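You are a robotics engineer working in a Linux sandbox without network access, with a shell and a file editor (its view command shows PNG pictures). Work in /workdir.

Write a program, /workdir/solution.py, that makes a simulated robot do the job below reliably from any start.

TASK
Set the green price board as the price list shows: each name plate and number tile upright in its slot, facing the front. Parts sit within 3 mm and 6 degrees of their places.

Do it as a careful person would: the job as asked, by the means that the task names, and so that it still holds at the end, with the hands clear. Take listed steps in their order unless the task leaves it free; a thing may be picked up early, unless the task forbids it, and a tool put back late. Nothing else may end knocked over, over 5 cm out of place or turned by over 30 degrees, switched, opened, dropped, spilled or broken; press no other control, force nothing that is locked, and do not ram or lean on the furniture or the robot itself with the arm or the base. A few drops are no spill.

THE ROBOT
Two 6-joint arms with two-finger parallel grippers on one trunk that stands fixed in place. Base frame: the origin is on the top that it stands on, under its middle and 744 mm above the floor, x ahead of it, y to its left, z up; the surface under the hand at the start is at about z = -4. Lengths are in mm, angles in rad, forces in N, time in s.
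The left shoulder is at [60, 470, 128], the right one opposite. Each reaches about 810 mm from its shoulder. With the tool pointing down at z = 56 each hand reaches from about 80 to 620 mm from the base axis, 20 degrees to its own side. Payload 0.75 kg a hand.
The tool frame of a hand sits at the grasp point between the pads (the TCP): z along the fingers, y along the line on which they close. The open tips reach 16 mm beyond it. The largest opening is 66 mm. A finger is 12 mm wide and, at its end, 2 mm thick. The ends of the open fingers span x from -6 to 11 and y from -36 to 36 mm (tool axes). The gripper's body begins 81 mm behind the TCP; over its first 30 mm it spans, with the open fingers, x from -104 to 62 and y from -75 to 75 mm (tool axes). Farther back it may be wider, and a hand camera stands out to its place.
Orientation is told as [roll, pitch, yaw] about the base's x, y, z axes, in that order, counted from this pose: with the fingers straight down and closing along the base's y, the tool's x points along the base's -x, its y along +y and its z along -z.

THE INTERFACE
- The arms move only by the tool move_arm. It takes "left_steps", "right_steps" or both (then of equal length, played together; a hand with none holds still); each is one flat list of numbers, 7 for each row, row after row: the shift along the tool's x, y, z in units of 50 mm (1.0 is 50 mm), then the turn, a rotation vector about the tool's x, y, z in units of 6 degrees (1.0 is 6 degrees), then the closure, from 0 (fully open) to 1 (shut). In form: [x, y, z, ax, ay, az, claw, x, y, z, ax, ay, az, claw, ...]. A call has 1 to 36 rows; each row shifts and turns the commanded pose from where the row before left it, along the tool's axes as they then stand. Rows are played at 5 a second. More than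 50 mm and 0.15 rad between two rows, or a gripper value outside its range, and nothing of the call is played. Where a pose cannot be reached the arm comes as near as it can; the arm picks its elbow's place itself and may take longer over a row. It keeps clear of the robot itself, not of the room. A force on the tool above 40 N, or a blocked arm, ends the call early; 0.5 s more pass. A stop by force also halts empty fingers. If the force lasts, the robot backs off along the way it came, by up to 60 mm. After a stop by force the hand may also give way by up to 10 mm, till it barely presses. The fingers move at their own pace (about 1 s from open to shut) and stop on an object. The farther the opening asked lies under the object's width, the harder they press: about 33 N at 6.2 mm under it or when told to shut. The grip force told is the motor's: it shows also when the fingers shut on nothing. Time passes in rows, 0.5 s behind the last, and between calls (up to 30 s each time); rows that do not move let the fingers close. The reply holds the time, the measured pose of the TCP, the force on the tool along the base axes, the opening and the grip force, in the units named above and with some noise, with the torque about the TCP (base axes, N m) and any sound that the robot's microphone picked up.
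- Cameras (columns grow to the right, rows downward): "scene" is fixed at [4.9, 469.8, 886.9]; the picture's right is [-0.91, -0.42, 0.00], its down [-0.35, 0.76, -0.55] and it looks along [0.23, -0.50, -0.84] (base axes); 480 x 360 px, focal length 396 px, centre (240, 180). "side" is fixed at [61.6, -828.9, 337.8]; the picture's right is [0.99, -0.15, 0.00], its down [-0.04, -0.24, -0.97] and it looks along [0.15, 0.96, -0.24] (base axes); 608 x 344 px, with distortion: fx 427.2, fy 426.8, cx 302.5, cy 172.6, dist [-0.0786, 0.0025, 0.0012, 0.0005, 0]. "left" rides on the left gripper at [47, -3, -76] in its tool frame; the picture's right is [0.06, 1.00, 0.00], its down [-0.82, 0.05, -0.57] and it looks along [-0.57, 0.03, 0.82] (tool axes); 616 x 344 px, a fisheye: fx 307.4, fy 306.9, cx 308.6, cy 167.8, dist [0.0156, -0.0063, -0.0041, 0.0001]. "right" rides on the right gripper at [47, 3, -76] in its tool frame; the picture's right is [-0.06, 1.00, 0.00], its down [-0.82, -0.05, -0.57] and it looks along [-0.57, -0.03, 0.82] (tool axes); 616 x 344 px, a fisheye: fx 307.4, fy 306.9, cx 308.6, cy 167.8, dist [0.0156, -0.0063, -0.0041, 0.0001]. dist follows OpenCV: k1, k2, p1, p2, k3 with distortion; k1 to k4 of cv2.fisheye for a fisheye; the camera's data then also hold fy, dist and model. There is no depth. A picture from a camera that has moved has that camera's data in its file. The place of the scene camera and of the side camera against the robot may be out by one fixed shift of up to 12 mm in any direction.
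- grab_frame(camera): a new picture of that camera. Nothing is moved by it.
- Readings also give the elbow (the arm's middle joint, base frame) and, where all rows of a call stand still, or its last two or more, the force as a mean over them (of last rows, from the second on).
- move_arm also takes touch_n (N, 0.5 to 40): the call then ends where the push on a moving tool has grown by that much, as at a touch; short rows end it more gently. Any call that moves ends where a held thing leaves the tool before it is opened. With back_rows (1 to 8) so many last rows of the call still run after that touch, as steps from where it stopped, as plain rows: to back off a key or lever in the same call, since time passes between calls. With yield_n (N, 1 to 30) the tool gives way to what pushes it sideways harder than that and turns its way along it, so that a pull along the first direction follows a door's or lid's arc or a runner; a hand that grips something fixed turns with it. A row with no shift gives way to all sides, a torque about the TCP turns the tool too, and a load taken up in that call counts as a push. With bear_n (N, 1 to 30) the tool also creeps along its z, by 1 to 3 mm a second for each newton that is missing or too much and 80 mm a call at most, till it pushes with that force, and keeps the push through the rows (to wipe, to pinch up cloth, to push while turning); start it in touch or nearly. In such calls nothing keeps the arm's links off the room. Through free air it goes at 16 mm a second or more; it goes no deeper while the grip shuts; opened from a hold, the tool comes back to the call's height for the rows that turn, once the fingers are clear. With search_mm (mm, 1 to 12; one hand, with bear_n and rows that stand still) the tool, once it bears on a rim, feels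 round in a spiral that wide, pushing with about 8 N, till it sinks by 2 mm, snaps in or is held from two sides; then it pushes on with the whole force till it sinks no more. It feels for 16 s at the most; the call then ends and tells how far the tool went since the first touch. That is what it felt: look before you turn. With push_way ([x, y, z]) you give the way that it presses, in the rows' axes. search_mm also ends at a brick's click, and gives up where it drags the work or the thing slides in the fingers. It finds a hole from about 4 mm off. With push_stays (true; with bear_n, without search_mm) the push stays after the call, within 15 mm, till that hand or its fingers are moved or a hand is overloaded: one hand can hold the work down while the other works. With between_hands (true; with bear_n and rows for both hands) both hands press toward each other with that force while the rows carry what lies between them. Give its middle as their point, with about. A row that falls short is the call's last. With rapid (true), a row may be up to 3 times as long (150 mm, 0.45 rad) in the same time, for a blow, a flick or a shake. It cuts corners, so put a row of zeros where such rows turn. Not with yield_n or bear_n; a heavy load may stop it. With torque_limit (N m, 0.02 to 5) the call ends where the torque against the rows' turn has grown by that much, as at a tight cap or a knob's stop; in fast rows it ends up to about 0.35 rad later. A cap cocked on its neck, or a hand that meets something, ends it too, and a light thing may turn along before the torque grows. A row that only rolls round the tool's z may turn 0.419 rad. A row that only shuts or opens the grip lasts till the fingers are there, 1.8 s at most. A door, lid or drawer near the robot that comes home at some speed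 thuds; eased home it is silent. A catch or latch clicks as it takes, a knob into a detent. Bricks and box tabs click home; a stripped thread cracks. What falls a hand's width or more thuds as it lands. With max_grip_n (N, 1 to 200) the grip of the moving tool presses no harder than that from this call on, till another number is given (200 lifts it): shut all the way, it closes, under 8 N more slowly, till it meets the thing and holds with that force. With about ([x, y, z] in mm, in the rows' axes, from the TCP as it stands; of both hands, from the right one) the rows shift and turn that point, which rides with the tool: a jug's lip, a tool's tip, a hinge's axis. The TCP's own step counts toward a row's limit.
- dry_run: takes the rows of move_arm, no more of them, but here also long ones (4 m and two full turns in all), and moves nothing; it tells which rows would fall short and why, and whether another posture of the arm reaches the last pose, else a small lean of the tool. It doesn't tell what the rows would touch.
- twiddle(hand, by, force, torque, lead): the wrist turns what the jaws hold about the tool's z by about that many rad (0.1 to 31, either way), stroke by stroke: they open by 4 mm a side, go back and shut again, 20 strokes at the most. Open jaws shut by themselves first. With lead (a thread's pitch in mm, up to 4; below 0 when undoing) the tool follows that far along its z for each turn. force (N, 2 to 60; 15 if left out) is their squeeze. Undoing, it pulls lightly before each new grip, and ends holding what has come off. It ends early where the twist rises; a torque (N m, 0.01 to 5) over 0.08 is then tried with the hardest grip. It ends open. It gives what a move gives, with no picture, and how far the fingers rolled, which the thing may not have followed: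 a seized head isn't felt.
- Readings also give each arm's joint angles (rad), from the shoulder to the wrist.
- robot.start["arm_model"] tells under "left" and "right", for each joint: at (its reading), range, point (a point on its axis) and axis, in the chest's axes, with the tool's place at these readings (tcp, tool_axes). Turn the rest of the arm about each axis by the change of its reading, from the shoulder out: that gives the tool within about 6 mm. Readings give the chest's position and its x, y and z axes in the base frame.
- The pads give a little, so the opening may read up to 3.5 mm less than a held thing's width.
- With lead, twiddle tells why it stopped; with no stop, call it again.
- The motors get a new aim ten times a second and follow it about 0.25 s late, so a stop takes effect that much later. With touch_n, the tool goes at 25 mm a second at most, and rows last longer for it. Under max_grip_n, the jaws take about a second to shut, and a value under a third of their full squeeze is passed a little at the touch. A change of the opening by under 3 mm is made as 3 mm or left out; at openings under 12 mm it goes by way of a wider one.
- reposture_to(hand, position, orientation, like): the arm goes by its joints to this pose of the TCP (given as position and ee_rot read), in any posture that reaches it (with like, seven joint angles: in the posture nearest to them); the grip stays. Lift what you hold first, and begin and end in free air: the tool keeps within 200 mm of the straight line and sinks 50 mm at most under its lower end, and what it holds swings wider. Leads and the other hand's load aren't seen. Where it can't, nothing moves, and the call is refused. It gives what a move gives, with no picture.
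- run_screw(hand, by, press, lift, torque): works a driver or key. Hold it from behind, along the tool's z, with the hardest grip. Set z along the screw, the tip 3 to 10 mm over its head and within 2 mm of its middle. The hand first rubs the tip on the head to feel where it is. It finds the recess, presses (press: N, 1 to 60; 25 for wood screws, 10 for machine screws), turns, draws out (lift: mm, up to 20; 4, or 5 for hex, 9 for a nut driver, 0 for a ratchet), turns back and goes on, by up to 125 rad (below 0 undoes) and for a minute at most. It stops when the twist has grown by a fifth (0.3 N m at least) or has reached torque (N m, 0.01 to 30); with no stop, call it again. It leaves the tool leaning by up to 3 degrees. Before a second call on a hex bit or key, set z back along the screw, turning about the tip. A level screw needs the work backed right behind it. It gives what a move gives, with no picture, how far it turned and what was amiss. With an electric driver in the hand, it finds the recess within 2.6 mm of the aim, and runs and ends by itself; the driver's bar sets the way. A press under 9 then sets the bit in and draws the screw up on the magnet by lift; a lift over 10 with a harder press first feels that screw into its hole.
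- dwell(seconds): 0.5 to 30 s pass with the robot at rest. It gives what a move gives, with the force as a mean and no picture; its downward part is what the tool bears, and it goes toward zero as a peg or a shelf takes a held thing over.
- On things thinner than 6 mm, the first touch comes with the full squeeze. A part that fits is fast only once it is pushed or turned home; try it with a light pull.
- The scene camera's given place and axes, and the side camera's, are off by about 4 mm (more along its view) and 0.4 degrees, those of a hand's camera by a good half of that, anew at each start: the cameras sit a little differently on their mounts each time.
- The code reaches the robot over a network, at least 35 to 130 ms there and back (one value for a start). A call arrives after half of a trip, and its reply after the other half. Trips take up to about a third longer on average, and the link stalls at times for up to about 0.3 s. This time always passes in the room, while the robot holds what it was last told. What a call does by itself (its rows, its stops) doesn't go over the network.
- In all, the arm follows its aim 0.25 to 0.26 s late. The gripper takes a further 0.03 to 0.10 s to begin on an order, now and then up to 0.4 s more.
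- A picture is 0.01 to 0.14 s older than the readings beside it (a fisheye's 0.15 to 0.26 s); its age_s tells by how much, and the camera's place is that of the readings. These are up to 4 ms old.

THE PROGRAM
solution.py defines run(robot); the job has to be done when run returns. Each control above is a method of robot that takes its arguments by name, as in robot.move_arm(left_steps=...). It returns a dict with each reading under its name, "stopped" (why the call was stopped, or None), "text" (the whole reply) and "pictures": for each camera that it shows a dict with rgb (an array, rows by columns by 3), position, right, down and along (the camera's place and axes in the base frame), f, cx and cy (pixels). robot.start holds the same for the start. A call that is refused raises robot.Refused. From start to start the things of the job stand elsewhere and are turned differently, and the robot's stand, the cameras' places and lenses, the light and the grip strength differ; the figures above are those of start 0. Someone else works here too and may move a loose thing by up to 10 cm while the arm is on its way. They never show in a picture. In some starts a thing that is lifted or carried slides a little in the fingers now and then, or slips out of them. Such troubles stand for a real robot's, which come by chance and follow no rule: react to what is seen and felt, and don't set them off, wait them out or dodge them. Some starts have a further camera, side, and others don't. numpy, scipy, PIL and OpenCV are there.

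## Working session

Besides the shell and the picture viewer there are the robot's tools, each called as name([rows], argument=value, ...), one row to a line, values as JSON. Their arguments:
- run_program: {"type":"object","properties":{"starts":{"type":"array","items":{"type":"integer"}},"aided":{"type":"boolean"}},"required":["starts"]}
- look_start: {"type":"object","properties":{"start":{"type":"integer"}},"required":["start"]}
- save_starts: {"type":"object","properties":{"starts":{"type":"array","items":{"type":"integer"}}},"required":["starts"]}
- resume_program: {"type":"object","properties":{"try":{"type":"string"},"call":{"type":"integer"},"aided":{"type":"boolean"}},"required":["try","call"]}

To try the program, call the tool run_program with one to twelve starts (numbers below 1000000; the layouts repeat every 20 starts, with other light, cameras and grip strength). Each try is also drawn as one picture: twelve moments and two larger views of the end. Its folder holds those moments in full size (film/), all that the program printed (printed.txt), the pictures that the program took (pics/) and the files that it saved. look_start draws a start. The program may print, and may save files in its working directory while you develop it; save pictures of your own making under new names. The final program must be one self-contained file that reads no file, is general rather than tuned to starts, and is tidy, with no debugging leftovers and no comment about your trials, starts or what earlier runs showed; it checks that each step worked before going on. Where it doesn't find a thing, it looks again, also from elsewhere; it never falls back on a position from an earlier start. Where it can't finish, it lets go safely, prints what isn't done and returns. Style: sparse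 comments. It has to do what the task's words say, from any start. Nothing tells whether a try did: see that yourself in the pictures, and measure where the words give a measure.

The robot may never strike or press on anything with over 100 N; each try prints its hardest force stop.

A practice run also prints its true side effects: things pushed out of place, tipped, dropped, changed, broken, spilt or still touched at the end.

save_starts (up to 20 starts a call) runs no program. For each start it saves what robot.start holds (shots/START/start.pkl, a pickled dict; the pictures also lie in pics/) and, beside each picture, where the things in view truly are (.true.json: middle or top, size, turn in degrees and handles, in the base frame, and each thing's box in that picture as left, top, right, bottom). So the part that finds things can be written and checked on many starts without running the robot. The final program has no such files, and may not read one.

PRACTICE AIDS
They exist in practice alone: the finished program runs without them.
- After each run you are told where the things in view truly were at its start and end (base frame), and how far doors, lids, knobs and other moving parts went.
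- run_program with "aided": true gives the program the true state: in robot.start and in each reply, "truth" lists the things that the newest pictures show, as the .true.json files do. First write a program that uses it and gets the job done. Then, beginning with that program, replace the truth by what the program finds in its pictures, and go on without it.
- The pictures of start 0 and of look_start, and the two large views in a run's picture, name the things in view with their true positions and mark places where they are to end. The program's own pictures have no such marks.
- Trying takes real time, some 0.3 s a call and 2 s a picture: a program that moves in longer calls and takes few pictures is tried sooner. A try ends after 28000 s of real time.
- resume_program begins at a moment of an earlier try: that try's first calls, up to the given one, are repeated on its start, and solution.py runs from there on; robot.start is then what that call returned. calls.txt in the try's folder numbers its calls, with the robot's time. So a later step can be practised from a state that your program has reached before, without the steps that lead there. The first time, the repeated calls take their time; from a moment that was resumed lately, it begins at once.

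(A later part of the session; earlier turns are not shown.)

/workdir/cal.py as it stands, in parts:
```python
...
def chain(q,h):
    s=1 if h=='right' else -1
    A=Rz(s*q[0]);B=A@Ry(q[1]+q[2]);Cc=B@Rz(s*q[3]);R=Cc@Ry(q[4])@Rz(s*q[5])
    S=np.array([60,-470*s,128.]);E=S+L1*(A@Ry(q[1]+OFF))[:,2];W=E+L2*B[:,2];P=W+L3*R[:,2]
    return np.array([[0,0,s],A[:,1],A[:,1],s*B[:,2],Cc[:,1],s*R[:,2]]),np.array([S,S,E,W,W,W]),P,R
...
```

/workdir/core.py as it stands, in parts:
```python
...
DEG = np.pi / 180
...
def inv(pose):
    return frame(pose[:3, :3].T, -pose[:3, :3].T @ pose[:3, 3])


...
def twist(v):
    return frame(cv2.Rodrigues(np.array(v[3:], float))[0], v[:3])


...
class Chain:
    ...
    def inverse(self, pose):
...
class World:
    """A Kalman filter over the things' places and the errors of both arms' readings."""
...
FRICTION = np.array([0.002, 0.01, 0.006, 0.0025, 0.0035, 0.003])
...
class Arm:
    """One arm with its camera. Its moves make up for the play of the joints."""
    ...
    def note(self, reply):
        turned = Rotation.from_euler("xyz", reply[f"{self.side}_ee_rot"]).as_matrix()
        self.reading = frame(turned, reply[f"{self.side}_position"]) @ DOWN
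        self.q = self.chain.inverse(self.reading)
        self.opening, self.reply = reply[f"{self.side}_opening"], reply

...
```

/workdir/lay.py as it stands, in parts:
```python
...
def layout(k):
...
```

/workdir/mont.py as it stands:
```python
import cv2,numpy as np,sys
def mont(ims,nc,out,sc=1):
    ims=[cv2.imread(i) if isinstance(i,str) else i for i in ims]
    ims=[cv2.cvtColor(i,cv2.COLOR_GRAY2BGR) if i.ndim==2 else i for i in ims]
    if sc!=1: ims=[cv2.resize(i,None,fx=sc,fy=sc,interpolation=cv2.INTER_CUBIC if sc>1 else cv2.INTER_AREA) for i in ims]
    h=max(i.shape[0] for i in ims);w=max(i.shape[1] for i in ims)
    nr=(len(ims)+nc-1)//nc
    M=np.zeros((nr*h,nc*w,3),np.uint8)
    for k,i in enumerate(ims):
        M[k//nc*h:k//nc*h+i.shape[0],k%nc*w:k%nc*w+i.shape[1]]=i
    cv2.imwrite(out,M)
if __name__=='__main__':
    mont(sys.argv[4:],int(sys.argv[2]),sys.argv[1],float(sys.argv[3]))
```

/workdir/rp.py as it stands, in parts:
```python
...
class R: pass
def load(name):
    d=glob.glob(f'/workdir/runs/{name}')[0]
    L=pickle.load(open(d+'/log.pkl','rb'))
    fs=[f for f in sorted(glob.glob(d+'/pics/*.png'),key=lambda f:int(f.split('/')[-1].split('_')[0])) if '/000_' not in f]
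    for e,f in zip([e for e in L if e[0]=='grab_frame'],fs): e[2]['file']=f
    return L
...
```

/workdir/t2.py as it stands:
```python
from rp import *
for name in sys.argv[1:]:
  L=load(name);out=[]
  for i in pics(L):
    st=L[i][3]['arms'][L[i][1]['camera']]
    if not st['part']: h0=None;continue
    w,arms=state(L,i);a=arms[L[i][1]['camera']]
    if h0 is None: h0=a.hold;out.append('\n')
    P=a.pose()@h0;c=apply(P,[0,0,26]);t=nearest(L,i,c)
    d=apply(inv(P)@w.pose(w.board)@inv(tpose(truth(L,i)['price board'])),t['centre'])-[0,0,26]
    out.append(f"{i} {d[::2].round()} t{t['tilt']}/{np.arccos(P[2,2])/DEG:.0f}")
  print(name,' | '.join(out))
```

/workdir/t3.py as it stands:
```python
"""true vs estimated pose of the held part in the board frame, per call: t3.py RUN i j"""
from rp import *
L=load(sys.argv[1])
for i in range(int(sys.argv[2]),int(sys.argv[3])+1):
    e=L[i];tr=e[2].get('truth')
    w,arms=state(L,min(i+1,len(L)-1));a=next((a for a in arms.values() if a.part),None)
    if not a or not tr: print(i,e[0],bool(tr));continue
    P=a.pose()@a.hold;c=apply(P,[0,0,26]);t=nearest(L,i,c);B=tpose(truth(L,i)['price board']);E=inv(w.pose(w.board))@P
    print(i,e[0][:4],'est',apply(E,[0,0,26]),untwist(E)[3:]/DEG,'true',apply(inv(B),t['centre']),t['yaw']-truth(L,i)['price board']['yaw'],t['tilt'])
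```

View /workdir/v/m.png

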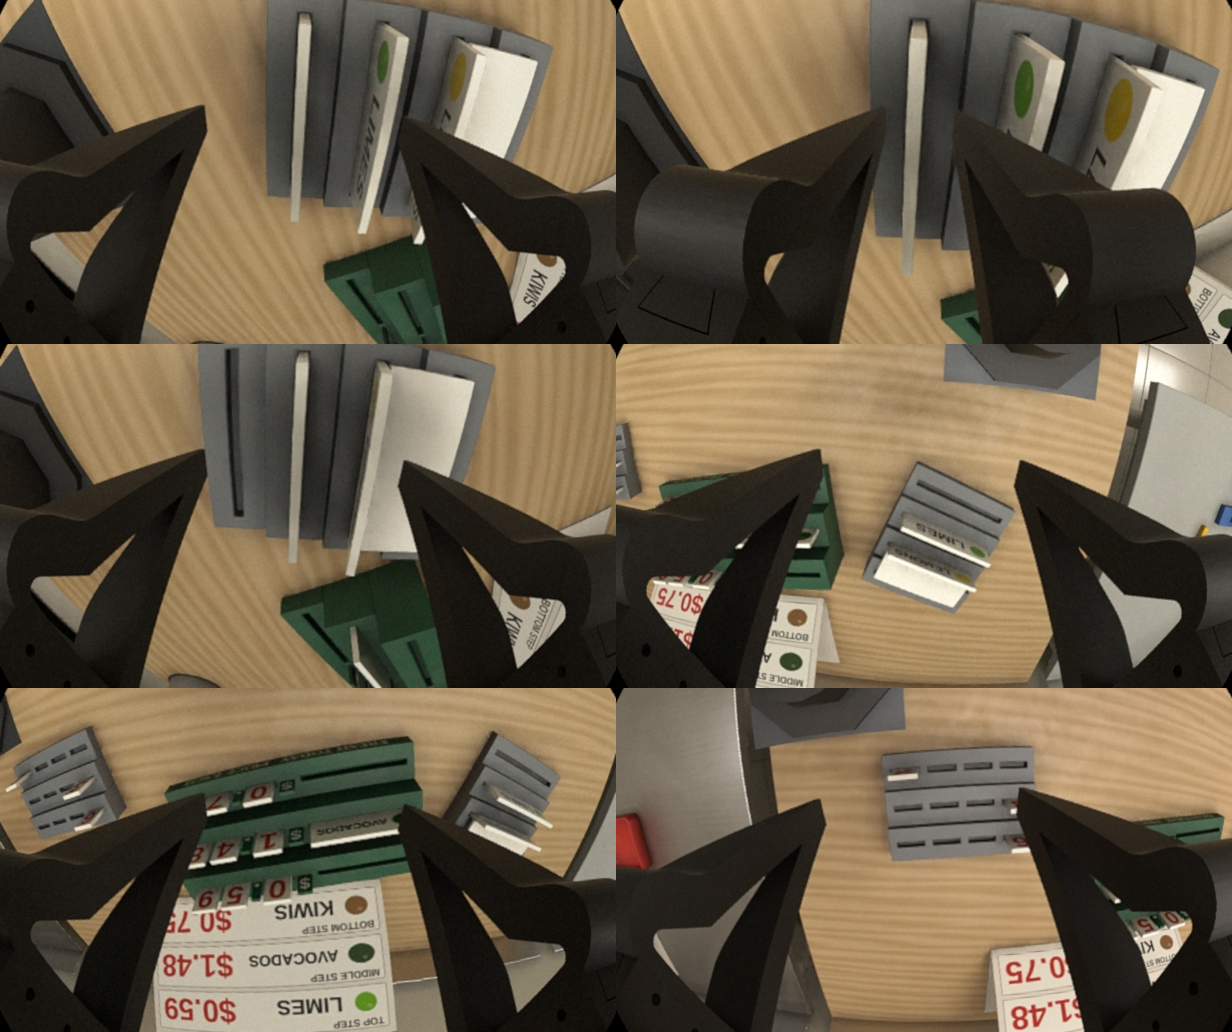

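```bash
cd /workdir
ls runs; python3 - <<'E'
from rp import *
import glob
for d in sorted(glob.glob('runs/*')):
    try: L=pickle.load(open(d+'/log.pkl','rb'))
    except Exception as e: continue
    last={}
    for i,e in enumerate(L):
        for t in (e[2].get('truth') or []):
            if t['name'] in ('price board','price list','tile holder','plate holder'):
                c=np.array(t['centre'])
                if t['name'] in last and np.linalg.norm(c-last[t['name']][1])>6:
                    j=last[t['name']][0]
                    print(d,t['name'],j,last[t['name']][1:],i,c,t['yaw'])
                    for k in range(max(j-2,0),i+1): print('   ',k,L[k][0],L[k][2].get('time_s'),L[k][2].get('left_position'),L[k][2].get('right_position'))
                last[t['name']]=(i,c,t['yaw'])
E
```

```text
002_start0
003_start17
003_start5
003_start7
004_start1
004_start11
004_start12
004_start15
004_start18
004_start2
004_start6
004_start8
005_start0
006_start0
007_start0
008_start1
008_start15
008_start3
008_start6
009_start6
010_start0
010_start2
011_start11
011_start17
012_start1
012_start11
012_start15
012_start4
013_start10
013_start12
013_start13
013_start3
013_start5
013_start7
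013_start8
013_start9
014_start14
014_start16
014_start18
014_start19
014_start20
014_start22
014_start26Traceback (most recent call last):
  File "<stdin>", line 8, in <module>
IndexError: tuple index out of range
```

```bash
cd /workdir && ls runs/003_start17; cat runs/003_start17/calls.txt | cut -c1-150 | head -50; python3 - <<'E'
from rp import *
L=pickle.load(open('runs/003_start17/log.pkl','rb'))
print(type(L[0]),len(L[0]),[type(x) for x in L[0]])
for i,e in enumerate(L):
    r=[x for x in e if isinstance(x,dict)][-1]
    print(i,e[0] if isinstance(e[0],str) else '',r.get('time_s'),r.get('left_position'),r.get('right_position'),[(t['centre'],t['yaw']) for t in r.get('truth') or [] if t['name']=='price board'])
    if i>45: break
E
```

```text
calls.txt
film
film.png
log.pkl
pics
printed.txt
solution.py
1 3.2 s move_arm
2 5.3 s move_arm
3 7.3 s move_arm
4 7.3 s grab_frame
5 8.9 s move_arm
6 9.0 s grab_frame
7 10.4 s move_arm
8 10.4 s grab_frame
9 11.8 s move_arm
10 11.9 s grab_frame
11 13.7 s move_arm
12 13.7 s grab_frame
13 18.3 s move_arm
14 18.4 s grab_frame
15 20.7 s move_arm
16 20.8 s grab_frame
17 23.0 s move_arm
18 23.0 s grab_frame
19 24.6 s move_arm
20 24.6 s grab_frame
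21 26.2 s move_arm
22 26.3 s grab_frame
23 29.9 s move_arm
24 29.9 s grab_frame
25 34.3 s move_arm
26 34.3 s grab_frame
27 38.7 s move_arm
28 38.8 s grab_frame
29 40.7 s move_arm
30 40.8 s grab_frame
31 43.4 s move_arm
32 43.4 s grab_frame
33 44.8 s move_arm
34 44.9 s grab_frame
35 46.6 s move_arm
36 46.7 s grab_frame
37 49.3 s move_arm
38 49.3 s grab_frame
39 53.3 s move_arm
40 53.4 s grab_frame
41 57.6 s move_arm
42 57.7 s grab_frame
43 61.8 s move_arm
44 61.9 s grab_frame
45 65.9 s move_arm
46 65.9 s grab_frame
47 70.7 s move_arm
48 70.8 s grab_frame
49 74.5 s move_arm
50 76.1 s move_arm
<class 'tuple'> 4 [<class 'str'>, <class 'NoneType'>, <class 'NoneType'>, <class 'dict'>]
0 start 0.0 [349.7, 58.9, 236.4] [303.9, -288.8, 332.1] [([291.0, 41.0, 58.0], -82.0)]
1 move 3.2 [302.5, 397.5, 218.5] [303.9, -288.6, 332.1] [([291.0, 41.0, 58.0], -82.0)]
2 move 5.3 [302.5, 397.9, 218.6] [281.0, -280.2, 195.6] [([291.0, 41.0, 58.0], -82.0)]
3 move 7.3 [302.5, 397.9, 218.6] [228.1, -128.6, 190.3] [([291.0, 41.0, 58.0], -82.0)]
4 pic None None None [([291.0, 41.0, 58.0], -82.0)]
5 move 8.9 [302.5, 398.0, 218.6] [256.0, -34.5, 191.0] [([291.0, 41.0, 58.0], -82.0)]
6 pic None None None [([291.0, 41.0, 58.0], -82.0)]
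7 move 10.4 [302.5, 398.0, 218.6] [258.7, -56.6, 173.1] [([234.0, 67.0, 58.0], -82.0)]
8 pic None None None [([234.0, 68.0, 58.0], -82.0)]
9 move 11.8 [302.5, 398.0, 218.6] [290.4, -21.8, 168.1] [([212.0, 78.0, 58.0], -82.0)]
10 pic None None None [([212.0, 78.0, 58.0], -82.0)]
11 move 13.7 [302.5, 398.0, 218.6] [177.5, -10.5, 176.0] [([212.0, 78.0, 58.0], -82.0)]
12 pic None None None [([212.0, 78.0, 58.0], -82.0)]
13 move 18.3 [302.5, 398.0, 218.6] [279.8, -62.5, 193.4] [([212.0, 78.0, 58.0], -82.0)]
14 pic None None None [([212.0, 78.0, 58.0], -82.0)]
15 move 20.7 [302.5, 398.0, 218.6] [299.3, -30.1, 164.2] [([212.0, 78.0, 58.0], -82.0)]
16 pic None None None [([212.0, 78.0, 58.0], -82.0)]
17 move 23.0 [302.5, 398.0, 218.6] [294.8, -28.4, 142.2] [([212.0, 78.0, 58.0], -82.0)]
18 pic None None None [([212.0, 78.0, 58.0], -82.0)]
19 move 24.6 [302.5, 398.0, 218.6] [332.1, -128.6, 171.7] [([212.0, 78.0, 58.0], -82.0)]
20 pic None None None [([212.0, 78.0, 58.0], -82.0)]
21 move 26.2 [302.5, 398.0, 218.6] [265.1, -98.7, 186.9] [([212.0, 78.0, 58.0], -82.0)]
22 pic None None None [([212.0, 78.0, 58.0], -82.0)]
23 move 29.9 [302.5, 398.0, 218.6] [256.3, -32.1, 185.7] [([212.0, 78.0, 58.0], -82.0)]
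24 pic None None None [([212.0, 78.0, 58.0], -82.0)]
25 move 34.3 [302.5, 398.0, 218.6] [334.6, -110.0, 165.2] [([212.0, 78.0, 58.0], -82.0)]
26 pic None None None [([212.0, 78.0, 58.0], -82.0)]
27 move 38.7 [302.5, 398.0, 218.6] [265.4, -21.9, 182.8] [([212.0, 78.0, 58.0], -82.0)]
28 pic None None None [([212.0, 78.0, 58.0], -82.0)]
29 move 40.7 [302.4, 398.0, 218.6] [237.9, -22.0, 176.1] [([212.0, 78.0, 58.0], -82.0)]
30 pic None None None [([212.0, 78.0, 58.0], -82.0)]
31 move 43.4 [302.4, 398.0, 218.6] [247.8, -269.9, 128.3] [([212.0, 78.0, 58.0], -82.0)]
32 pic None None None [([212.0, 78.0, 58.0], -82.0)]
33 move 44.8 [302.4, 398.0, 218.6] [183.4, -280.0, 155.4] [([212.0, 78.0, 58.0], -82.0)]
34 pic None None None [([212.0, 78.0, 58.0], -82.0)]
35 move 46.6 [302.4, 398.0, 218.6] [242.8, -291.9, 143.9] [([212.0, 78.0, 58.0], -82.0)]
36 pic None None None [([212.0, 78.0, 58.0], -82.0)]
37 move 49.3 [302.4, 398.0, 218.6] [246.3, -259.4, 166.6] [([212.0, 78.0, 58.0], -82.0)]
38 pic None None None [([212.0, 78.0, 58.0], -82.0)]
39 move 53.3 [302.4, 398.0, 218.6] [268.9, -296.1, 146.2] [([212.0, 78.0, 58.0], -82.0)]
40 pic None None None [([212.0, 78.0, 58.0], -82.0)]
41 move 57.6 [302.4, 398.0, 218.6] [220.1, -245.3, 140.3] [([212.0, 78.0, 58.0], -82.0)]
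42 pic None None None [([212.0, 78.0, 58.0], -82.0)]
43 move 61.8 [302.4, 398.0, 218.6] [260.6, -292.2, 161.2] [([212.0, 78.0, 58.0], -82.0)]
44 pic None None None [([212.0, 78.0, 58.0], -82.0)]
45 move 65.9 [302.4, 398.0, 218.6] [200.6, -251.5, 144.3] [([212.0, 78.0, 58.0], -82.0)]
46 pic None None None [([212.0, 78.0, 58.0], -82.0)]
```

```bash
cd /workdir
tail -45 src/6_task.py; grep -n "def vacant" -A3 src/3_world.py
```

```text
        if arm:
            self.use(arm)
            eases = {stop: self.ease(arm, self.docking(stop, part, arm.hold)) for stop in self.vacancies(part)}
            self.put(arm, slot if eases.get(slot, 0) > 0 else max(eases, key=eases.get))
        elif not (source is slot or slot.vacant()):
            raise Trouble("the slot is taken")
        elif source:
            stop, plan = self.plan(source, slot)
            self.take(plan.arm, source, plan.grip)
            self.put(plan.arm, stop)
        else:
            raise Trouble("it is lost")

    def undone(self):
        return [slot for slot in self.world.board.slots
                if slot not in self.wanted or slot.part is not self.wanted[slot] or slot.askew is not None]

    def turn_of(self, slot):
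        """Tiles before plates, the lowest step first, and on a step towards the camera of the hand that fills it."""
        source = next((other for other in self.slots if other.part is self.wanted[slot]), None)
        plans = self.plans(self.wanted[slot], source, slot) if source else []
        return slot.width, slot.seat[2, 3], slot.seat[0, 3] * (near_end(inv(plans[0].grip)) if plans else 1)

    def back_off(self):
        for arm in self.arms:
            with contextlib.suppress(Trouble):
                room = self.world.headroom(apply(arm.pose(), arm.outline()), 10)
                if room < 15:
                    arm.rise(20 - room)

    def work(self):
        self.prepare()
        self.choose()
        for slot in sorted(self.wanted, key=self.turn_of):
            for _ in range(6):
                try:
                    if slot in self.undone():
                        self.advance(slot)
                except Trouble as trouble:
                    self.trouble(slot, trouble)
                    self.back_off()

    def trouble(self, slot, trouble):
        if "lost" not in str(trouble):
            print(self.slots.index(slot), trouble)
19:    def vacant(self):
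20-        return not any(other.part and (abs(other.seat - self.seat)[:2, 3] < [(other.width + self.width) / 2, 1]).all()
21-                       for other in self.thing.slots + self.thing.rests)
22-
```

run_program(starts=[38,58,37,23], aided=true)

```text
start 38: the program ran to its end; ended at 577 s after 351 calls; force stops 0; side effects: none; picture: runs/015_start38/film.png
truly, at the start (base frame, mm): price board middle [370.0, 57.0, 52.0], turned -85.0 degrees; kiwi name plate middle [453.0, 340.0, 55.0], turned -114.0 degrees; number zero tile middle [217.0, -228.0, 25.0], turned -88.0 degrees; number seven tile middle [310.0, -271.0, 45.0], turned -88.0 degrees; number five tile middle [266.0, -318.0, 35.0], turned -88.0 degrees; avocado name plate middle [327.0, 396.0, 25.0], turned -114.0 degrees; number one tile middle [220.0, -320.0, 25.0], turned -88.0 degrees; number four tile middle [264.0, -272.0, 35.0], turned -88.0 degrees; number eight tile middle [312.0, -317.0, 45.0], turned -88.0 degrees; lime name plate middle [369.0, 377.0, 35.0], turned -114.0 degrees; number zero tile middle [218.0, -274.0, 25.0], turned -88.0 degrees; number five tile middle [267.0, -364.0, 35.0], turned -88.0 degrees; number nine tile middle [313.0, -362.0, 45.0], turned -88.0 degrees; number six tile middle [309.0, -225.0, 45.0], turned -88.0 degrees; number three tile middle [263.0, -226.0, 35.0], turned -88.0 degrees; tile holder middle [265.0, -295.0, 11.0], turned -88.0 degrees
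truly, at the end (base frame, mm): price board middle [370.0, 57.0, 52.0], turned -85.0 degrees; kiwi name plate middle [313.0, 138.0, 30.0], turned -85.0 degrees; number zero tile middle [323.0, 22.0, 30.0], turned -85.0 degrees; number seven tile middle [328.0, -33.0, 30.0], turned -85.0 degrees; number five tile middle [331.0, -75.0, 30.0], turned -85.0 degrees; avocado name plate middle [363.0, 143.0, 62.0], turned -85.0 degrees; number one tile middle [373.0, 27.0, 62.0], turned -85.0 degrees; number four tile middle [378.0, -29.0, 62.0], turned -85.0 degrees; number eight tile middle [381.0, -71.0, 62.0], turned -85.0 degrees; lime name plate middle [412.0, 147.0, 94.0], turned -85.0 degrees; number zero tile middle [422.0, 31.0, 94.0], turned -85.0 degrees; number five tile middle [427.0, -25.0, 94.0], turned -85.0 degrees; number nine tile middle [431.0, -66.0, 94.0], turned -85.0 degrees; lemon name plate middle [411.0, 358.0, 45.0], turned -114.0 degrees; number two tile middle [220.0, -366.0, 25.0], turned -88.0 degrees; plate holder middle [390.0, 368.0, 16.0], turned -114.0 degrees
11 it is not seated
undone []
calls 352 cpu 35

start 58: the program ran to its end; ended at 585 s after 334 calls; force stops 0; side effects: none; picture: runs/015_start58/film.png
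truly, at the start (base frame, mm): price board middle [370.0, 57.0, 51.0], turned -85.0 degrees; kiwi name plate middle [453.0, 340.0, 54.0], turned -114.0 degrees; number zero tile middle [217.0, -228.0, 24.0], turned -88.0 degrees; number seven tile middle [310.0, -271.0, 44.0], turned -88.0 degrees; number five tile middle [266.0, -318.0, 34.0], turned -88.0 degrees; avocado name plate middle [327.0, 396.0, 24.0], turned -114.0 degrees; number one tile middle [220.0, -320.0, 24.0], turned -88.0 degrees; number four tile middle [264.0, -272.0, 34.0], turned -88.0 degrees; number eight tile middle [312.0, -317.0, 44.0], turned -88.0 degrees; lime name plate middle [369.0, 377.0, 34.0], turned -114.0 degrees; number zero tile middle [218.0, -274.0, 24.0], turned -88.0 degrees; number five tile middle [267.0, -364.0, 34.0], turned -88.0 degrees; number nine tile middle [313.0, -362.0, 44.0], turned -88.0 degrees; number six tile middle [309.0, -225.0, 44.0], turned -88.0 degrees; number three tile middle [263.0, -226.0, 34.0], turned -88.0 degrees; tile holder middle [265.0, -295.0, 10.0], turned -88.0 degrees
truly, at the end (base frame, mm): price board middle [370.0, 57.0, 51.0], turned -85.0 degrees; kiwi name plate middle [313.0, 138.0, 29.0], turned -85.0 degrees; number zero tile middle [323.0, 22.0, 29.0], turned -85.0 degrees; number seven tile middle [328.0, -34.0, 29.0], turned -85.0 degrees; number five tile middle [427.0, -24.0, 93.0], turned -85.0 degrees; avocado name plate middle [363.0, 142.0, 61.0], turned -85.0 degrees; number one tile middle [373.0, 26.0, 61.0], turned -85.0 degrees; number four tile middle [378.0, -29.0, 61.0], turned -85.0 degrees; number eight tile middle [381.0, -71.0, 61.0], turned -85.0 degrees; lime name plate middle [412.0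, 147.0, 93.0], turned -85.0 degrees; number zero tile middle [423.0, 31.0, 93.0], turned -85.0 degrees; number five tile middle [331.0, -75.0, 29.0], turned -85.0 degrees; number nine tile middle [431.0, -66.0, 93.0], turned -85.0 degrees; number two tile middle [220.0, -366.0, 24.0], turned -88.0 degrees; lemon name plate middle [411.0, 358.0, 44.0], turned -114.0 degrees; plate holder middle [390.0, 368.0, 15.0], turned -114.0 degrees
undone []
calls 335 cpu 32

start 37: the program ran to its end; ended at 973 s after 556 calls; force stops 0; side effects: none; picture: runs/015_start37/film.png
truly, at the start (base frame, mm): price board middle [291.0, 41.0, 60.0], turned -82.0 degrees; kiwi name plate middle [345.0, 357.0, 63.0], turned -86.0 degrees; number zero tile middle [205.0, -209.0, 33.0], turned -90.0 degrees; number seven tile middle [297.0, -256.0, 53.0], turned -90.0 degrees; number five tile middle [251.0, -301.0, 43.0], turned -90.0 degrees; avocado name plate middle [207.0, 347.0, 33.0], turned -86.0 degrees; number one tile middle [205.0, -301.0, 33.0], turned -90.0 degrees; number four tile middle [251.0, -255.0, 43.0], turned -90.0 degrees; number eight tile middle [297.0, -302.0, 53.0], turned -90.0 degrees; lime name plate middle [253.0, 350.0, 43.0], turned -86.0 degrees; number zero tile middle [205.0, -255.0, 33.0], turned -90.0 degrees; number five tile middle [251.0, -347.0, 43.0], turned -90.0 degrees; number nine tile middle [297.0, -348.0, 53.0], turned -90.0 degrees; number six tile middle [297.0, -210.0, 53.0], turned -90.0 degrees; number three tile middle [251.0, -209.0, 43.0], turned -90.0 degrees; tile holder middle [251.0, -278.0, 19.0], turned -90.0 degrees
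truly, at the end (base frame, mm): price board middle [291.0, 42.0, 60.0], turned -82.0 degrees; kiwi name plate middle [229.0, 119.0, 38.0], turned -82.0 degrees; number zero tile middle [246.0, 5.0, 38.0], turned -82.0 degrees; number seven tile middle [256.0, -2.0, 43.0], turned -170.0 degrees; number five tile middle [196.0, -87.0, 26.0], turned -169.0 degrees; avocado name plate middle [279.0, 126.0, 70.0], turned -82.0 degrees; number one tile middle [295.0, 12.0, 70.0], turned -82.0 degrees; number four tile middle [303.0, -43.0, 70.0], turned -82.0 degrees; number eight tile middle [310.0, -85.0, 70.0], turned -82.0 degrees; lime name plate middle [328.0, 133.0, 102.0], turned -82.0 degrees; number zero tile middle [345.0, 19.0, 102.0], turned -82.0 degrees; number five tile middle [262.0, -96.0, 43.0], turned 102.0 degrees; number nine tile middle [359.0, -78.0, 102.0], turned -82.0 degrees; lemon name plate middle [299.0, 353.0, 53.0], turned -86.0 degrees; plate holder middle [276.0, 352.0, 24.0], turned -86.0 degrees; number two tile middle [202.0, -347.0, 33.0], turned -91.0 degrees
2 it does not enter its slot
3 it is not seated
3 it is not seated
6 no longer there: price board
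10 no longer there: price board
10 no longer there: price board
10 no longer there: price board
10 no longer there: price board
10 no longer there: price board
10 no longer there: price board
undone [10]
calls 557 cpu 86

start 23: the program ran to its end; ended at 549 s after 326 calls; force stops 0; side effects: none; picture: runs/015_start23/film.png
truly, at the start (base frame, mm): price board middle [261.0, 46.0, 53.0], turned -87.0 degrees; kiwi name plate middle [303.0, 318.0, 56.0], turned -113.0 degrees; number zero tile middle [327.0, -186.0, 26.0], turned -101.0 degrees; number seven tile middle [408.0, -249.0, 46.0], turned -101.0 degrees; number five tile middle [354.0, -285.0, 36.0], turned -101.0 degrees; avocado name plate middle [176.0, 372.0, 26.0], turned -113.0 degrees; number one tile middle [309.0, -276.0, 26.0], turned -101.0 degrees; number four tile middle [363.0, -240.0, 36.0], turned -101.0 degrees; number eight tile middle [399.0, -294.0, 46.0], turned -101.0 degrees; lime name plate middle [218.0, 354.0, 36.0], turned -113.0 degrees; number zero tile middle [318.0, -231.0, 26.0], turned -101.0 degrees; number five tile middle [345.0, -330.0, 36.0], turned -101.0 degrees; number nine tile middle [390.0, -339.0, 46.0], turned -101.0 degrees; price list middle [527.0, 115.0, 126.0], turned -92.0 degrees; number two tile middle [300.0, -321.0, 26.0], turned -101.0 degrees; number three tile middle [372.0, -195.0, 36.0], turned -101.0 degrees
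truly, at the end (base frame, mm): price board middle [261.0, 46.0, 53.0], turned -87.0 degrees; kiwi name plate middle [206.0, 128.0, 31.0], turned -86.0 degrees; number zero tile middle [313.0, 19.0, 95.0], turned -86.0 degrees; number seven tile middle [216.0, -43.0, 31.0], turned -86.0 degrees; number five tile middle [316.0, -38.0, 95.0], turned -87.0 degrees; avocado name plate middle [256.0, 131.0, 63.0], turned -87.0 degrees; number one tile middle [263.0, 16.0, 63.0], turned -87.0 degrees; number four tile middle [266.0, -40.0, 63.0], turned -87.0 degrees; number eight tile middle [269.0, -82.0, 63.0], turned -87.0 degrees; lime name plate middle [305.0, 135.0, 95.0], turned -87.0 degrees; number zero tile middle [212.0, 12.0, 31.0], turned -86.0 degrees; number five tile middle [218.0, -85.0, 31.0], turned -87.0 degrees; number nine tile middle [318.0, -79.0, 95.0], turned -87.0 degrees; lemon name plate middle [260.0, 336.0, 46.0], turned -113.0 degrees; number two tile middle [300.0, -321.0, 26.0], turned -101.0 degrees; plate holder middle [239.0, 345.0, 17.0], turned -113.0 degrees
undone []
calls 327 cpu 34
```

```bash
cd /workdir && for s in 38 58 37 23; do echo == $s $(grep -c "edge_on True" runs/015_start$s/notes.txt); grep -E "TROUBLE|MOVED|stopped" runs/015_start$s/notes.txt | cut -c1-200 | uniq; done; grep -E "PLAN|calib" runs/015_start37/notes.txt | head -9; python3 t2.py 015_start37 | head -8
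```

```text
== 38 13
[207] edge_on False [-0.9  5.6] -3.6 MOVED True
[207] trouble TROUBLE it is not seated
[220] edge_on True [-0.3 -3. ] 1.8 MOVED True
[249] edge_on True [3.5 3.2] 3.2 MOVED True
== 58 12
== 37 24
[100] edge_on True [ 7.4 -9.3] -12.3 MOVED True
[133] trouble TROUBLE it does not enter its slot
[137] edge_on True [-0.3 -2.2] 4.1 MOVED False
[139] edge_on True [-0.2 -2.3] 4.1 MOVED False
[141] edge_on True [-0.2 -2.3] 4.1 MOVED False
[207] edge_on False [ 1.9 -1.7] 4.8 MOVED False
[207] trouble TROUBLE it is not seated
[221] edge_on True [ 8.2 -1. ] -16.8 MOVED True
[231] edge_on False [-1.5  3.3] -2.8 MOVED False
[231] trouble TROUBLE it is not seated
[243] edge_on True [-1.3 -2.3] -10.4 MOVED True
[289] trouble TROUBLE no longer there: price board
[383] trouble TROUBLE no longer there: price board
[395] trouble TROUBLE no longer there: price board
[407] trouble TROUBLE no longer there: price board
[420] trouble TROUBLE no longer there: price board
[432] trouble TROUBLE no longer there: price board
[444] trouble TROUBLE no longer there: price board
== 23 12
[7] calibrate left 0.9895833333333334 [ 47.7  -4.4 -78.2]
[14] calibrate right 0.9427083333333334 [ 47.    1.8 -76.8]
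[44] plan PLAN 18>1 via 1 right 0.39
[67] plan PLAN 27>2 via 2 right 0.38
[178] plan PLAN 25>3 via 3 right 0.37
[209] plan PLAN 3>3 via 3 right 0.38
[232] plan PLAN 3>3 via 3 right 0.38
[254] plan PLAN 20>5 via 5 right 0.31
[280] plan PLAN 23>6 via 6 right 0.38
015_start37 
 | 54 [ 1. -0.] t0/0 | 56 [0. 1.] t1/0 | 58 [0. 1.] t6/6 | 
 | 77 [ 0. -0.] t0/1 | 79 [1. 2.] t0/0 | 85 [-1.  2.] t19/7 | 98 [3. 6.] t71/1 | 100 [3. 6.] t71/1 | 103 [1. 5.] t89/18 | 114 [3. 5.] t85/13 | 116 [3. 6.] t85/12 | 118 [3. 6.] t85/12 | 120 [3. 5.] t85/12 | 123 [2. 5.] t90/17 | 135 [3. 5.] t90/12 | 137 [3. 6.] t89/11 | 139 [3. 6.] t90/11 | 141 [3. 5.] t90/11 | 143 [2. 5.] t91/13 | 154 [2. 6.] t86/8 | 156 [4. 6.] t86/7 | 158 [3. 6.] t86/7 | 160 [3. 5.] t86/7 | 162 [2. 6.] t91/13 | 
 | 188 [0. 0.] t1/0 | 190 [0. 2.] t0/0 | 196 [-1.  1.] t9/8 | 
 | 219 [4. 2.] t60/0 | 221 [4. 4.] t60/0 | 223 [3. 3.] t83/23 | 
 | 241 [2. 2.] t93/0 | 243 [2. 3.] t93/0 | 245 [2. 2.] t109/16 | 
 | 264 [-0.  0.] t0/0 | 266 [-0. -1.] t0/0 | 268 [-0. -0.] t6/6 | 
 | 289 [-1.  0.] t0/0 | 
```

```bash
cd /workdir && awk -F'[][]' '$2>=76 && $2<=100' runs/015_start37/notes.txt | grep -v "track.*holder" | cut -c1-150; python3 t3.py 015_start37 77 98; python3 - <<'E'
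from rp import *
L=load('015_start37')
for i in range(78,97):
    r=L[i][2]
    if 'right_position' in r: print(i,r['time_s'],r['right_position'],r['right_ee_rot'],r['right_contact_force'],r['right_moment'],r['right_opening'],r['right_grip_force'],len(L[i][1]['right_steps'])//7)
mont([L[i][2]['file'] for i in [79,85,98,100,190,196]],2,'v/m.png')
E
```

```text
[76] glide right to [245.4 -71.  129. ] miss [0.5 3.2 1. ] F[-1.7 -3.9 -1.1] o4.7
[77] track right price board q0.72 s274 [294.1  39.3 -81.7] z0.0
[78] glide right to [247.7 -51.5 119. ] miss [0.9 1.  0.8] F[-2.  -5.2 -0.8] o4.7
[79] track right price board q0.83 s289 [294.1  39.4 -81.7] z0.0
[79] edge_on True [-0.2 -0.1] -0.2  True
[80] glide right to [256.8 -51.3  79.9] miss [  0.1  -3.3 -14.5] F[ 0.7 -0.8  9.6] o4.7
[84] settle [-1.8 -0.2 -9.1]
[85] track right price board q0.78 s217 [294.1  39.4 -81.7] z0.1
[89] settle [-1.6  4.4  7.7]
[90] glide right to [256.9 -51.3  65.9] miss [-2.2  2.9 -0.2] F[  2.3 -13.6   7. ] o4.7
[91] glide right to [257.7 -56.7  64.9] miss [-1.4 -2.4 -0.8] F[ 1.9 -3.7  3.1] o4.7
[92] glide right to [257.4 -55.   61.2] miss [-2.  -1.  -3.6] F[ -1.5 -15.9   9.3] o4.7
[93] glide right to [259.4 -54.7  59.2] miss [ 0.  -1.  -2.9] F[  0.2 -11.2   9.9] o4.7
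[94] glide right to [257.  -52.   54.9] miss [-3.   1.4 -5.4] F[ -0.8 -16.6  11.9] o4.7
[95] glide right to [256.8 -51.   54.9] miss [-3.1  2.2 -5.3] F[ -2.1 -20.3  13.4] o4.7
[96] glide right to [259.9 -53.2 115.1] miss [ 9.2 -7.5  4. ] F[-0.7  0.1 -1.9] o4.7
[97] glide right to [245.6 -71.  129.1] miss [ 6.  -7.5  2.6] F[ 3.4  5.  -0.6] o4.7
[98] track right price board q0.82 s293 [294.1  39.5 -81.7] z0.0
[99] glide right to [247.7 -51.6 119.1] miss [ 3.3 -1.3  2. ] F[-2.2 -4.1 -1. ] o4.7
[100] track right price board q0.82 s293 [294.1  39.7 -81.7] z0.0
[100] edge_on True [ 7.4 -9.3] -12.3 MOVED True
77 grab est [107.91 -65.19 111.76] [-0.   -0.38 -0.19] true [108.05 -64.67 113.  ] 0.0 0
78 move est [ 86.93 -60.07 103.22] [-0.11 -0.14 -0.2 ] true [ 87.53 -59.76 105.  ] 0.0 0
79 grab est [ 87.2  -60.21 103.72] [-0.09 -0.33 -0.21] true [ 87.53 -59.76 105.  ] 0.0 0
80 move est [ 81.75 -49.4   79.12] [0.6  7.11 0.59] true [ 82.13 -47.9   80.  ] 1.0 7
81 move est [ 83.78 -48.83  76.76] [0.92 7.29 0.14] true [ 84.11 -48.18  78.  ] 1.0 12
82 move est [ 83.98 -48.84  76.47] [0.98 7.29 0.08] true [ 84.11 -48.18  78.  ] 1.0 13
83 move est [ 84.06 -48.48  76.16] [0.86 7.23 0.08] true [ 84.25 -47.18  78.  ] 1.0 13
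84 move est [ 85.69 -48.38  73.93] [ 0.46  6.67 -0.19] true [ 85.24 -47.32  76.  ] 0.0 18
85 grab est [ 84.89 -48.32  74.38] [ 0.47  6.68 -0.2 ] true [ 85.24 -47.32  76.  ] 0.0 19
86 move est [ 91.31 -47.47  47.08] [-0.4   4.45  0.28] true [ 94.43 -46.6   52.  ] -1.0 66
87 move est [ 91.29 -47.6   47.08] [-0.43  4.47 -0.35] true [ 94.43 -46.6   52.  ] -1.0 66
88 move est [ 91.27 -47.7   47.28] [-0.42  4.48 -0.47] true [ 94.43 -46.6   52.  ] -1.0 66
89 move est [ 89.3  -48.84  50.58] [-0.42  4.76 -0.24] true [ 92.31 -47.31  55.  ] -1.0 66
90 move est [ 88.7  -48.27  50.8 ] [-0.03  5.25  0.33] true [ 91.32 -47.17  55.  ] 0.0 66
91 move est [ 88.57 -48.17  50.41] [0.16 6.11 0.29] true [ 91.32 -47.17  55.  ] 1.0 67
92 move est [ 88.88 -47.89  49.64] [ 0.07  3.95 -0.17] true [ 92.31 -47.31  54.  ] 0.0 66
93 move est [ 88.62 -47.85  46.92] [0.05 3.82 0.3 ] true [ 92.45 -46.32  52.  ] 0.0 71
94 move est [ 89.11 -47.24  45.1 ] [ 0.17  1.43 -0.17] true [ 92.45 -46.32  50.  ] 0.0 71
95 move est [ 89.04 -47.17  45.02] [ 0.27  0.91 -0.24] true [ 92.45 -46.32  50.  ] 0.0 71
96 move est [ 80.15 -55.3   96.03] [-0.17  1.53  0.48] true [ 84.27 -54.26 101.  ] 0.0 72
97 move est [ 96.31 -68.93 111.33] [-0.47  0.64  0.38] true [ 99.57 -67.51 117.  ] -1.0 71
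98 grab est [ 97.23 -68.36 110.41] [-0.46  0.71  0.62] true [ 99.57 -67.51 117.  ] -1.0 71
78 145.6 [245.1, -53.7, 120.9] [0.033, -0.002, 1.672] [-2.0, -5.2, -0.8] [0.07, -0.03, 0.01] 4.7 32.8 4
80 148.2 [255.4, -48.7, 96.6] [0.023, -0.133, 1.681] [0.7, -0.8, 9.6] [-0.12, 0.14, 0.07] 4.7 33.0 9
81 149.1 [256.2, -50.7, 94.2] [0.018, -0.136, 1.673] [-3.1, -6.3, 23.6] [0.02, 0.25, 0.09] 4.9 33.0 2
82 150.1 [256.2, -50.9, 93.9] [0.017, -0.136, 1.672] [-2.4, -3.9, 20.4] [0.07, 0.18, 0.08] 4.7 32.9 2
83 151.1 [256.6, -50.9, 93.6] [0.019, -0.135, 1.672] [-5.7, -13.2, 20.8] [0.16, 0.14, 0.05] 4.9 33.4 2
84 152.0 [257.0, -52.3, 91.4] [0.026, -0.125, 1.667] [-3.1, -15.4, 22.7] [0.12, 0.08, 0.06] 4.9 33.1 2
86 153.3 [258.9, -57.8, 64.2] [0.039, -0.086, 1.674] [0.6, -8.8, 11.3] [0.01, 0.09, 0.07] 5.2 32.5 2
87 154.3 [258.8, -57.8, 64.2] [0.04, -0.086, 1.663] [-1.0, -10.4, 4.0] [0.11, -0.01, 0.09] 4.7 33.1 2
88 155.2 [258.7, -57.8, 64.4] [0.04, -0.086, 1.661] [1.4, -7.6, -1.4] [0.05, -0.1, 0.02] 4.7 32.9 2
89 156.2 [257.3, -56.1, 67.7] [0.04, -0.091, 1.665] [1.8, -9.4, -0.7] [-0.01, -0.05, -0.02] 4.7 33.4 2
90 157.8 [257.7, -55.6, 67.9] [0.033, -0.1, 1.675] [2.3, -13.6, 7.0] [-0.2, 0.08, 0.09] 4.7 33.3 5
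91 159.3 [257.8, -55.7, 67.5] [0.03, -0.115, 1.674] [1.9, -3.7, 3.1] [-0.08, 0.03, 0.07] 4.7 32.4 5
92 161.1 [258.0, -55.4, 66.7] [0.031, -0.077, 1.667] [-1.5, -15.9, 9.3] [0.21, 0.05, 0.04] 4.7 33.3 6
93 162.7 [258.0, -55.1, 64.0] [0.031, -0.075, 1.675] [0.2, -11.2, 9.9] [0.02, 0.09, 0.05] 4.7 32.8 5
94 164.4 [258.5, -54.9, 62.1] [0.028, -0.033, 1.668] [-0.8, -16.6, 11.9] [0.17, 0.05, 0.03] 4.7 33.0 6
95 166.0 [258.5, -54.7, 62.0] [0.026, -0.024, 1.667] [-2.1, -20.3, 13.4] [0.12, -0.01, 0.06] 4.7 32.7 5
96 168.5 [249.2, -47.3, 113.0] [0.035, -0.035, 1.683] [-0.7, 0.1, -1.9] [0.08, -0.06, 0.03] 4.7 33.3 10
```

View /workdir/v/m.png

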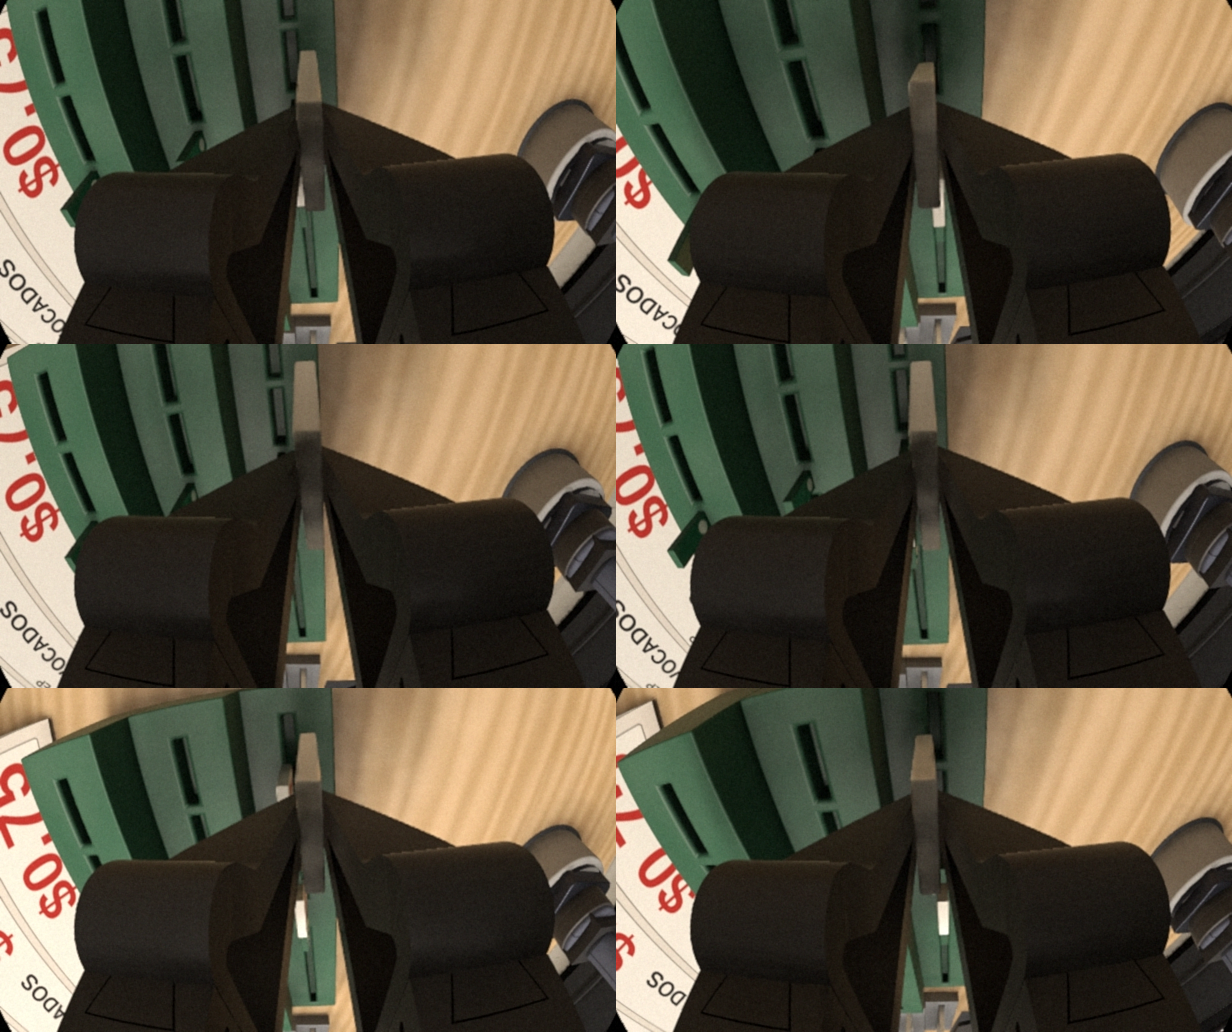

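```bash
cd /workdir
cat > fr.py <<'E'
from rp import *
D={}
for d in sorted(glob.glob('runs/01[2-9]*')):
    L=pickle.load(open(d+'/log.pkl','rb'));r=R();r.start=L[0][2];w=World()
    for side in ('left','right'):
        a=Arm(r,side,w);rows=[];aim=None;q0=a.q
        for i,e in enumerate(L[1:],1):
            if e[0] not in('move_arm',) or side+'_steps' not in e[1]: continue
            st=e[3]['arms'][side];a.note(e[2]);o=a.chain.inverse(st['aim'])
            free=i+1<len(L) and not np.array_equal(st['bias'],L[i+1][3]['arms'][side]['bias'])
            P=st['aim'];os_=[o]
            for row in np.array(e[1][side+'_steps']).reshape(-1,7)[::-1]:
                P=P@inv(twist(row[:6]*[50,50,50,6*DEG,6*DEG,6*DEG]));os_.append(a.chain.inverse(P))
            rows.append(dict(i=i,orders=np.array(os_[::-1]),q0=q0,q=a.q,load=a.chain.load(a.q),free=free,part=st['part'],F=e[2][side+'_contact_force'],z=a.reading[2,3]))
            q0=a.q
        D[d[5:],side]=rows
pickle.dump(D,open('fr.pkl','wb'))
E
python3 fr.py; cat > fr2.py <<'E'
from rp import *
D=pickle.load(open('fr.pkl','rb'))
def way(r):
    d=np.diff(r['orders'],axis=0);s=np.zeros(6)
    for x in d: s=np.where(abs(x)>2e-4,np.sign(x),s)
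    return s
for k,rows in D.items():
    if k[1]!='right': continue
    rows=[r for r in rows if r['free'] and np.linalg.norm(r['F'])<12]
    E=np.array([r['orders'][-1]-r['q'] for r in rows])*1e3;S=np.array([way(r) for r in rows]);Ld=np.array([r['load'] for r in rows]);M=np.array([abs(r['q']-r['q0']) for r in rows])
    out=[]
    for j in range(6):
        m=(S[:,j]!=0)&(M[:,j]>0.004);y=E[m,j];s=S[m,j];l=Ld[m,j]
        if j==1: y=y+3*l;A=np.c_[np.ones(m.sum()),s*(10+1.3*abs(l))]
        else: A=np.c_[np.ones(m.sum()),s*FRICTION[j]*1e3]
        wt=np.ones(len(y))
        for _ in range(5):
            c=np.linalg.lstsq(A*wt[:,None],y*wt,rcond=None)[0];res=y-A@c;wt=1/np.sqrt(1+(res/3)**2)
        out.append(f"{c[0]:5.1f} x{c[1]:.2f} ~{np.percentile(abs(res),80):.1f}")
    print(k[0][4:].ljust(8),' | '.join(out))
E
python3 fr2.py
```

```text
start1     1.8 x1.10 ~3.6 |  -4.1 x1.16 ~4.6 |  -7.0 x1.35 ~6.7 |  -0.2 x0.13 ~3.1 |  -0.8 x1.57 ~6.0 |   4.5 x0.97 ~6.0
start11    0.9 x1.37 ~2.4 |   0.0 x0.94 ~4.8 |  -7.9 x1.41 ~7.8 |   3.3 x0.92 ~4.4 |  -0.7 x1.22 ~6.0 |  -0.5 x0.68 ~5.0
start15    2.5 x0.88 ~3.3 |  -1.3 x1.01 ~7.7 | -15.0 x1.76 ~13.8 |   1.0 x0.66 ~3.0 |   8.1 x0.97 ~9.3 |   1.8 x0.67 ~5.6
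start4     2.8 x1.32 ~3.7 |  -3.0 x1.05 ~3.6 |  -3.8 x1.47 ~6.2 |   0.6 x0.42 ~3.5 |  -5.6 x1.10 ~5.7 |   2.5 x0.80 ~5.6
start10    0.2 x1.46 ~2.2 |  -3.8 x1.08 ~3.4 |  -1.6 x0.96 ~6.3 |   1.0 x0.51 ~3.1 |  -4.6 x0.99 ~6.0 |  -2.3 x0.83 ~4.8
start12   -0.6 x1.11 ~2.3 |  -4.3 x1.10 ~3.5 |  -6.7 x1.56 ~7.7 |   4.4 x0.98 ~5.2 |   0.7 x1.25 ~5.5 |  -0.7 x0.79 ~4.4
start13    0.8 x1.61 ~1.9 |  -2.4 x1.08 ~3.8 |  -3.2 x1.39 ~5.3 |  -0.1 x0.60 ~3.7 |  -4.0 x1.11 ~5.1 |   1.2 x0.93 ~4.5
start3    -1.6 x0.77 ~2.3 |  -2.9 x1.00 ~4.6 |  -6.9 x1.21 ~6.7 |   1.1 x0.50 ~3.1 |   1.6 x1.42 ~5.6 |   0.6 x0.23 ~4.2
start5     0.2 x1.19 ~4.1 |  -2.6 x0.98 ~3.8 |  -4.5 x1.42 ~6.3 |   0.7 x0.53 ~3.6 |  -2.8 x1.20 ~5.3 |   1.7 x1.02 ~6.1
start7    -2.0 x1.01 ~2.4 |  -1.7 x1.07 ~4.0 |  -4.7 x1.10 ~7.3 |   3.6 x0.62 ~4.3 |  -3.3 x1.38 ~7.0 |  -3.3 x0.89 ~5.1
start8    -0.5 x1.59 ~3.1 |  -1.7 x1.03 ~4.0 |  -6.7 x1.38 ~5.6 |   2.2 x0.78 ~3.4 |  -2.4 x1.04 ~5.7 |  -2.5 x0.83 ~5.1
start9     0.2 x1.60 ~2.9 |  -0.6 x1.03 ~3.6 |  -7.5 x1.28 ~5.9 |   1.5 x0.51 ~3.9 |  -1.9 x0.99 ~5.1 |   0.0 x0.79 ~4.4
start14    1.6 x0.83 ~2.8 |  -3.0 x0.99 ~4.5 |  -6.3 x1.51 ~7.6 |   2.1 x0.26 ~3.0 |  -1.4 x1.11 ~5.4 |   1.9 x0.60 ~5.0
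start16    3.1 x1.13 ~3.8 |  -2.9 x0.97 ~3.6 |  -9.3 x1.73 ~5.9 |   1.2 x0.54 ~3.3 |   0.3 x1.26 ~4.5 |   1.8 x0.75 ~6.4
start18   -3.3 x1.12 ~5.4 |  -5.7 x1.14 ~6.6 |  -5.0 x1.62 ~7.7 |   2.4 x0.85 ~3.6 |  -0.3 x1.11 ~7.2 |  -1.8 x0.57 ~6.8
start19   -0.0 x1.11 ~3.7 |  -5.7 x0.95 ~5.3 |  -3.8 x1.32 ~7.4 |   1.8 x0.72 ~3.8 |  -1.3 x0.93 ~6.0 |  -0.5 x1.21 ~5.2
start20    2.3 x1.64 ~4.1 |  -5.0 x0.96 ~5.3 |  -5.7 x1.29 ~5.7 |  -0.3 x0.21 ~2.7 |   2.9 x1.00 ~6.6 |   3.8 x0.25 ~6.0
start22   -1.7 x1.42 ~3.7 |  -4.4 x0.94 ~4.1 |  -3.0 x1.08 ~5.4 |   1.3 x0.48 ~3.6 |  -1.8 x1.11 ~4.0 |  -1.9 x1.01 ~5.5
start26   -0.6 x1.39 ~2.7 |  -5.4 x0.98 ~5.1 |  -2.6 x1.59 ~8.9 |   2.6 x0.66 ~3.2 |  -3.9 x0.98 ~6.1 |  -0.3 x0.72 ~5.1
start23   -0.3 x1.12 ~2.5 |  -2.0 x1.02 ~3.5 |  -7.0 x1.14 ~6.3 |  -0.4 x0.48 ~3.1 |   0.0 x1.35 ~5.8 |  -0.8 x0.43 ~3.6
start37    0.3 x1.54 ~3.9 |  -1.4 x1.11 ~5.8 |  -5.5 x1.44 ~6.9 |   0.3 x0.81 ~3.8 |  -4.0 x1.14 ~5.6 |   0.7 x0.61 ~4.4
start38    0.6 x1.08 ~2.5 |  -2.8 x1.07 ~5.9 | -16.3 x2.08 ~7.3 |   0.3 x0.51 ~3.1 |   6.5 x1.53 ~7.4 |   2.0 x0.48 ~6.1
start58   -2.8 x1.42 ~3.3 |  -3.8 x1.11 ~4.2 |  -7.4 x1.60 ~7.6 |   1.7 x0.46 ~4.4 |   0.7 x1.11 ~5.8 |  -2.9 x0.86 ~5.2
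```

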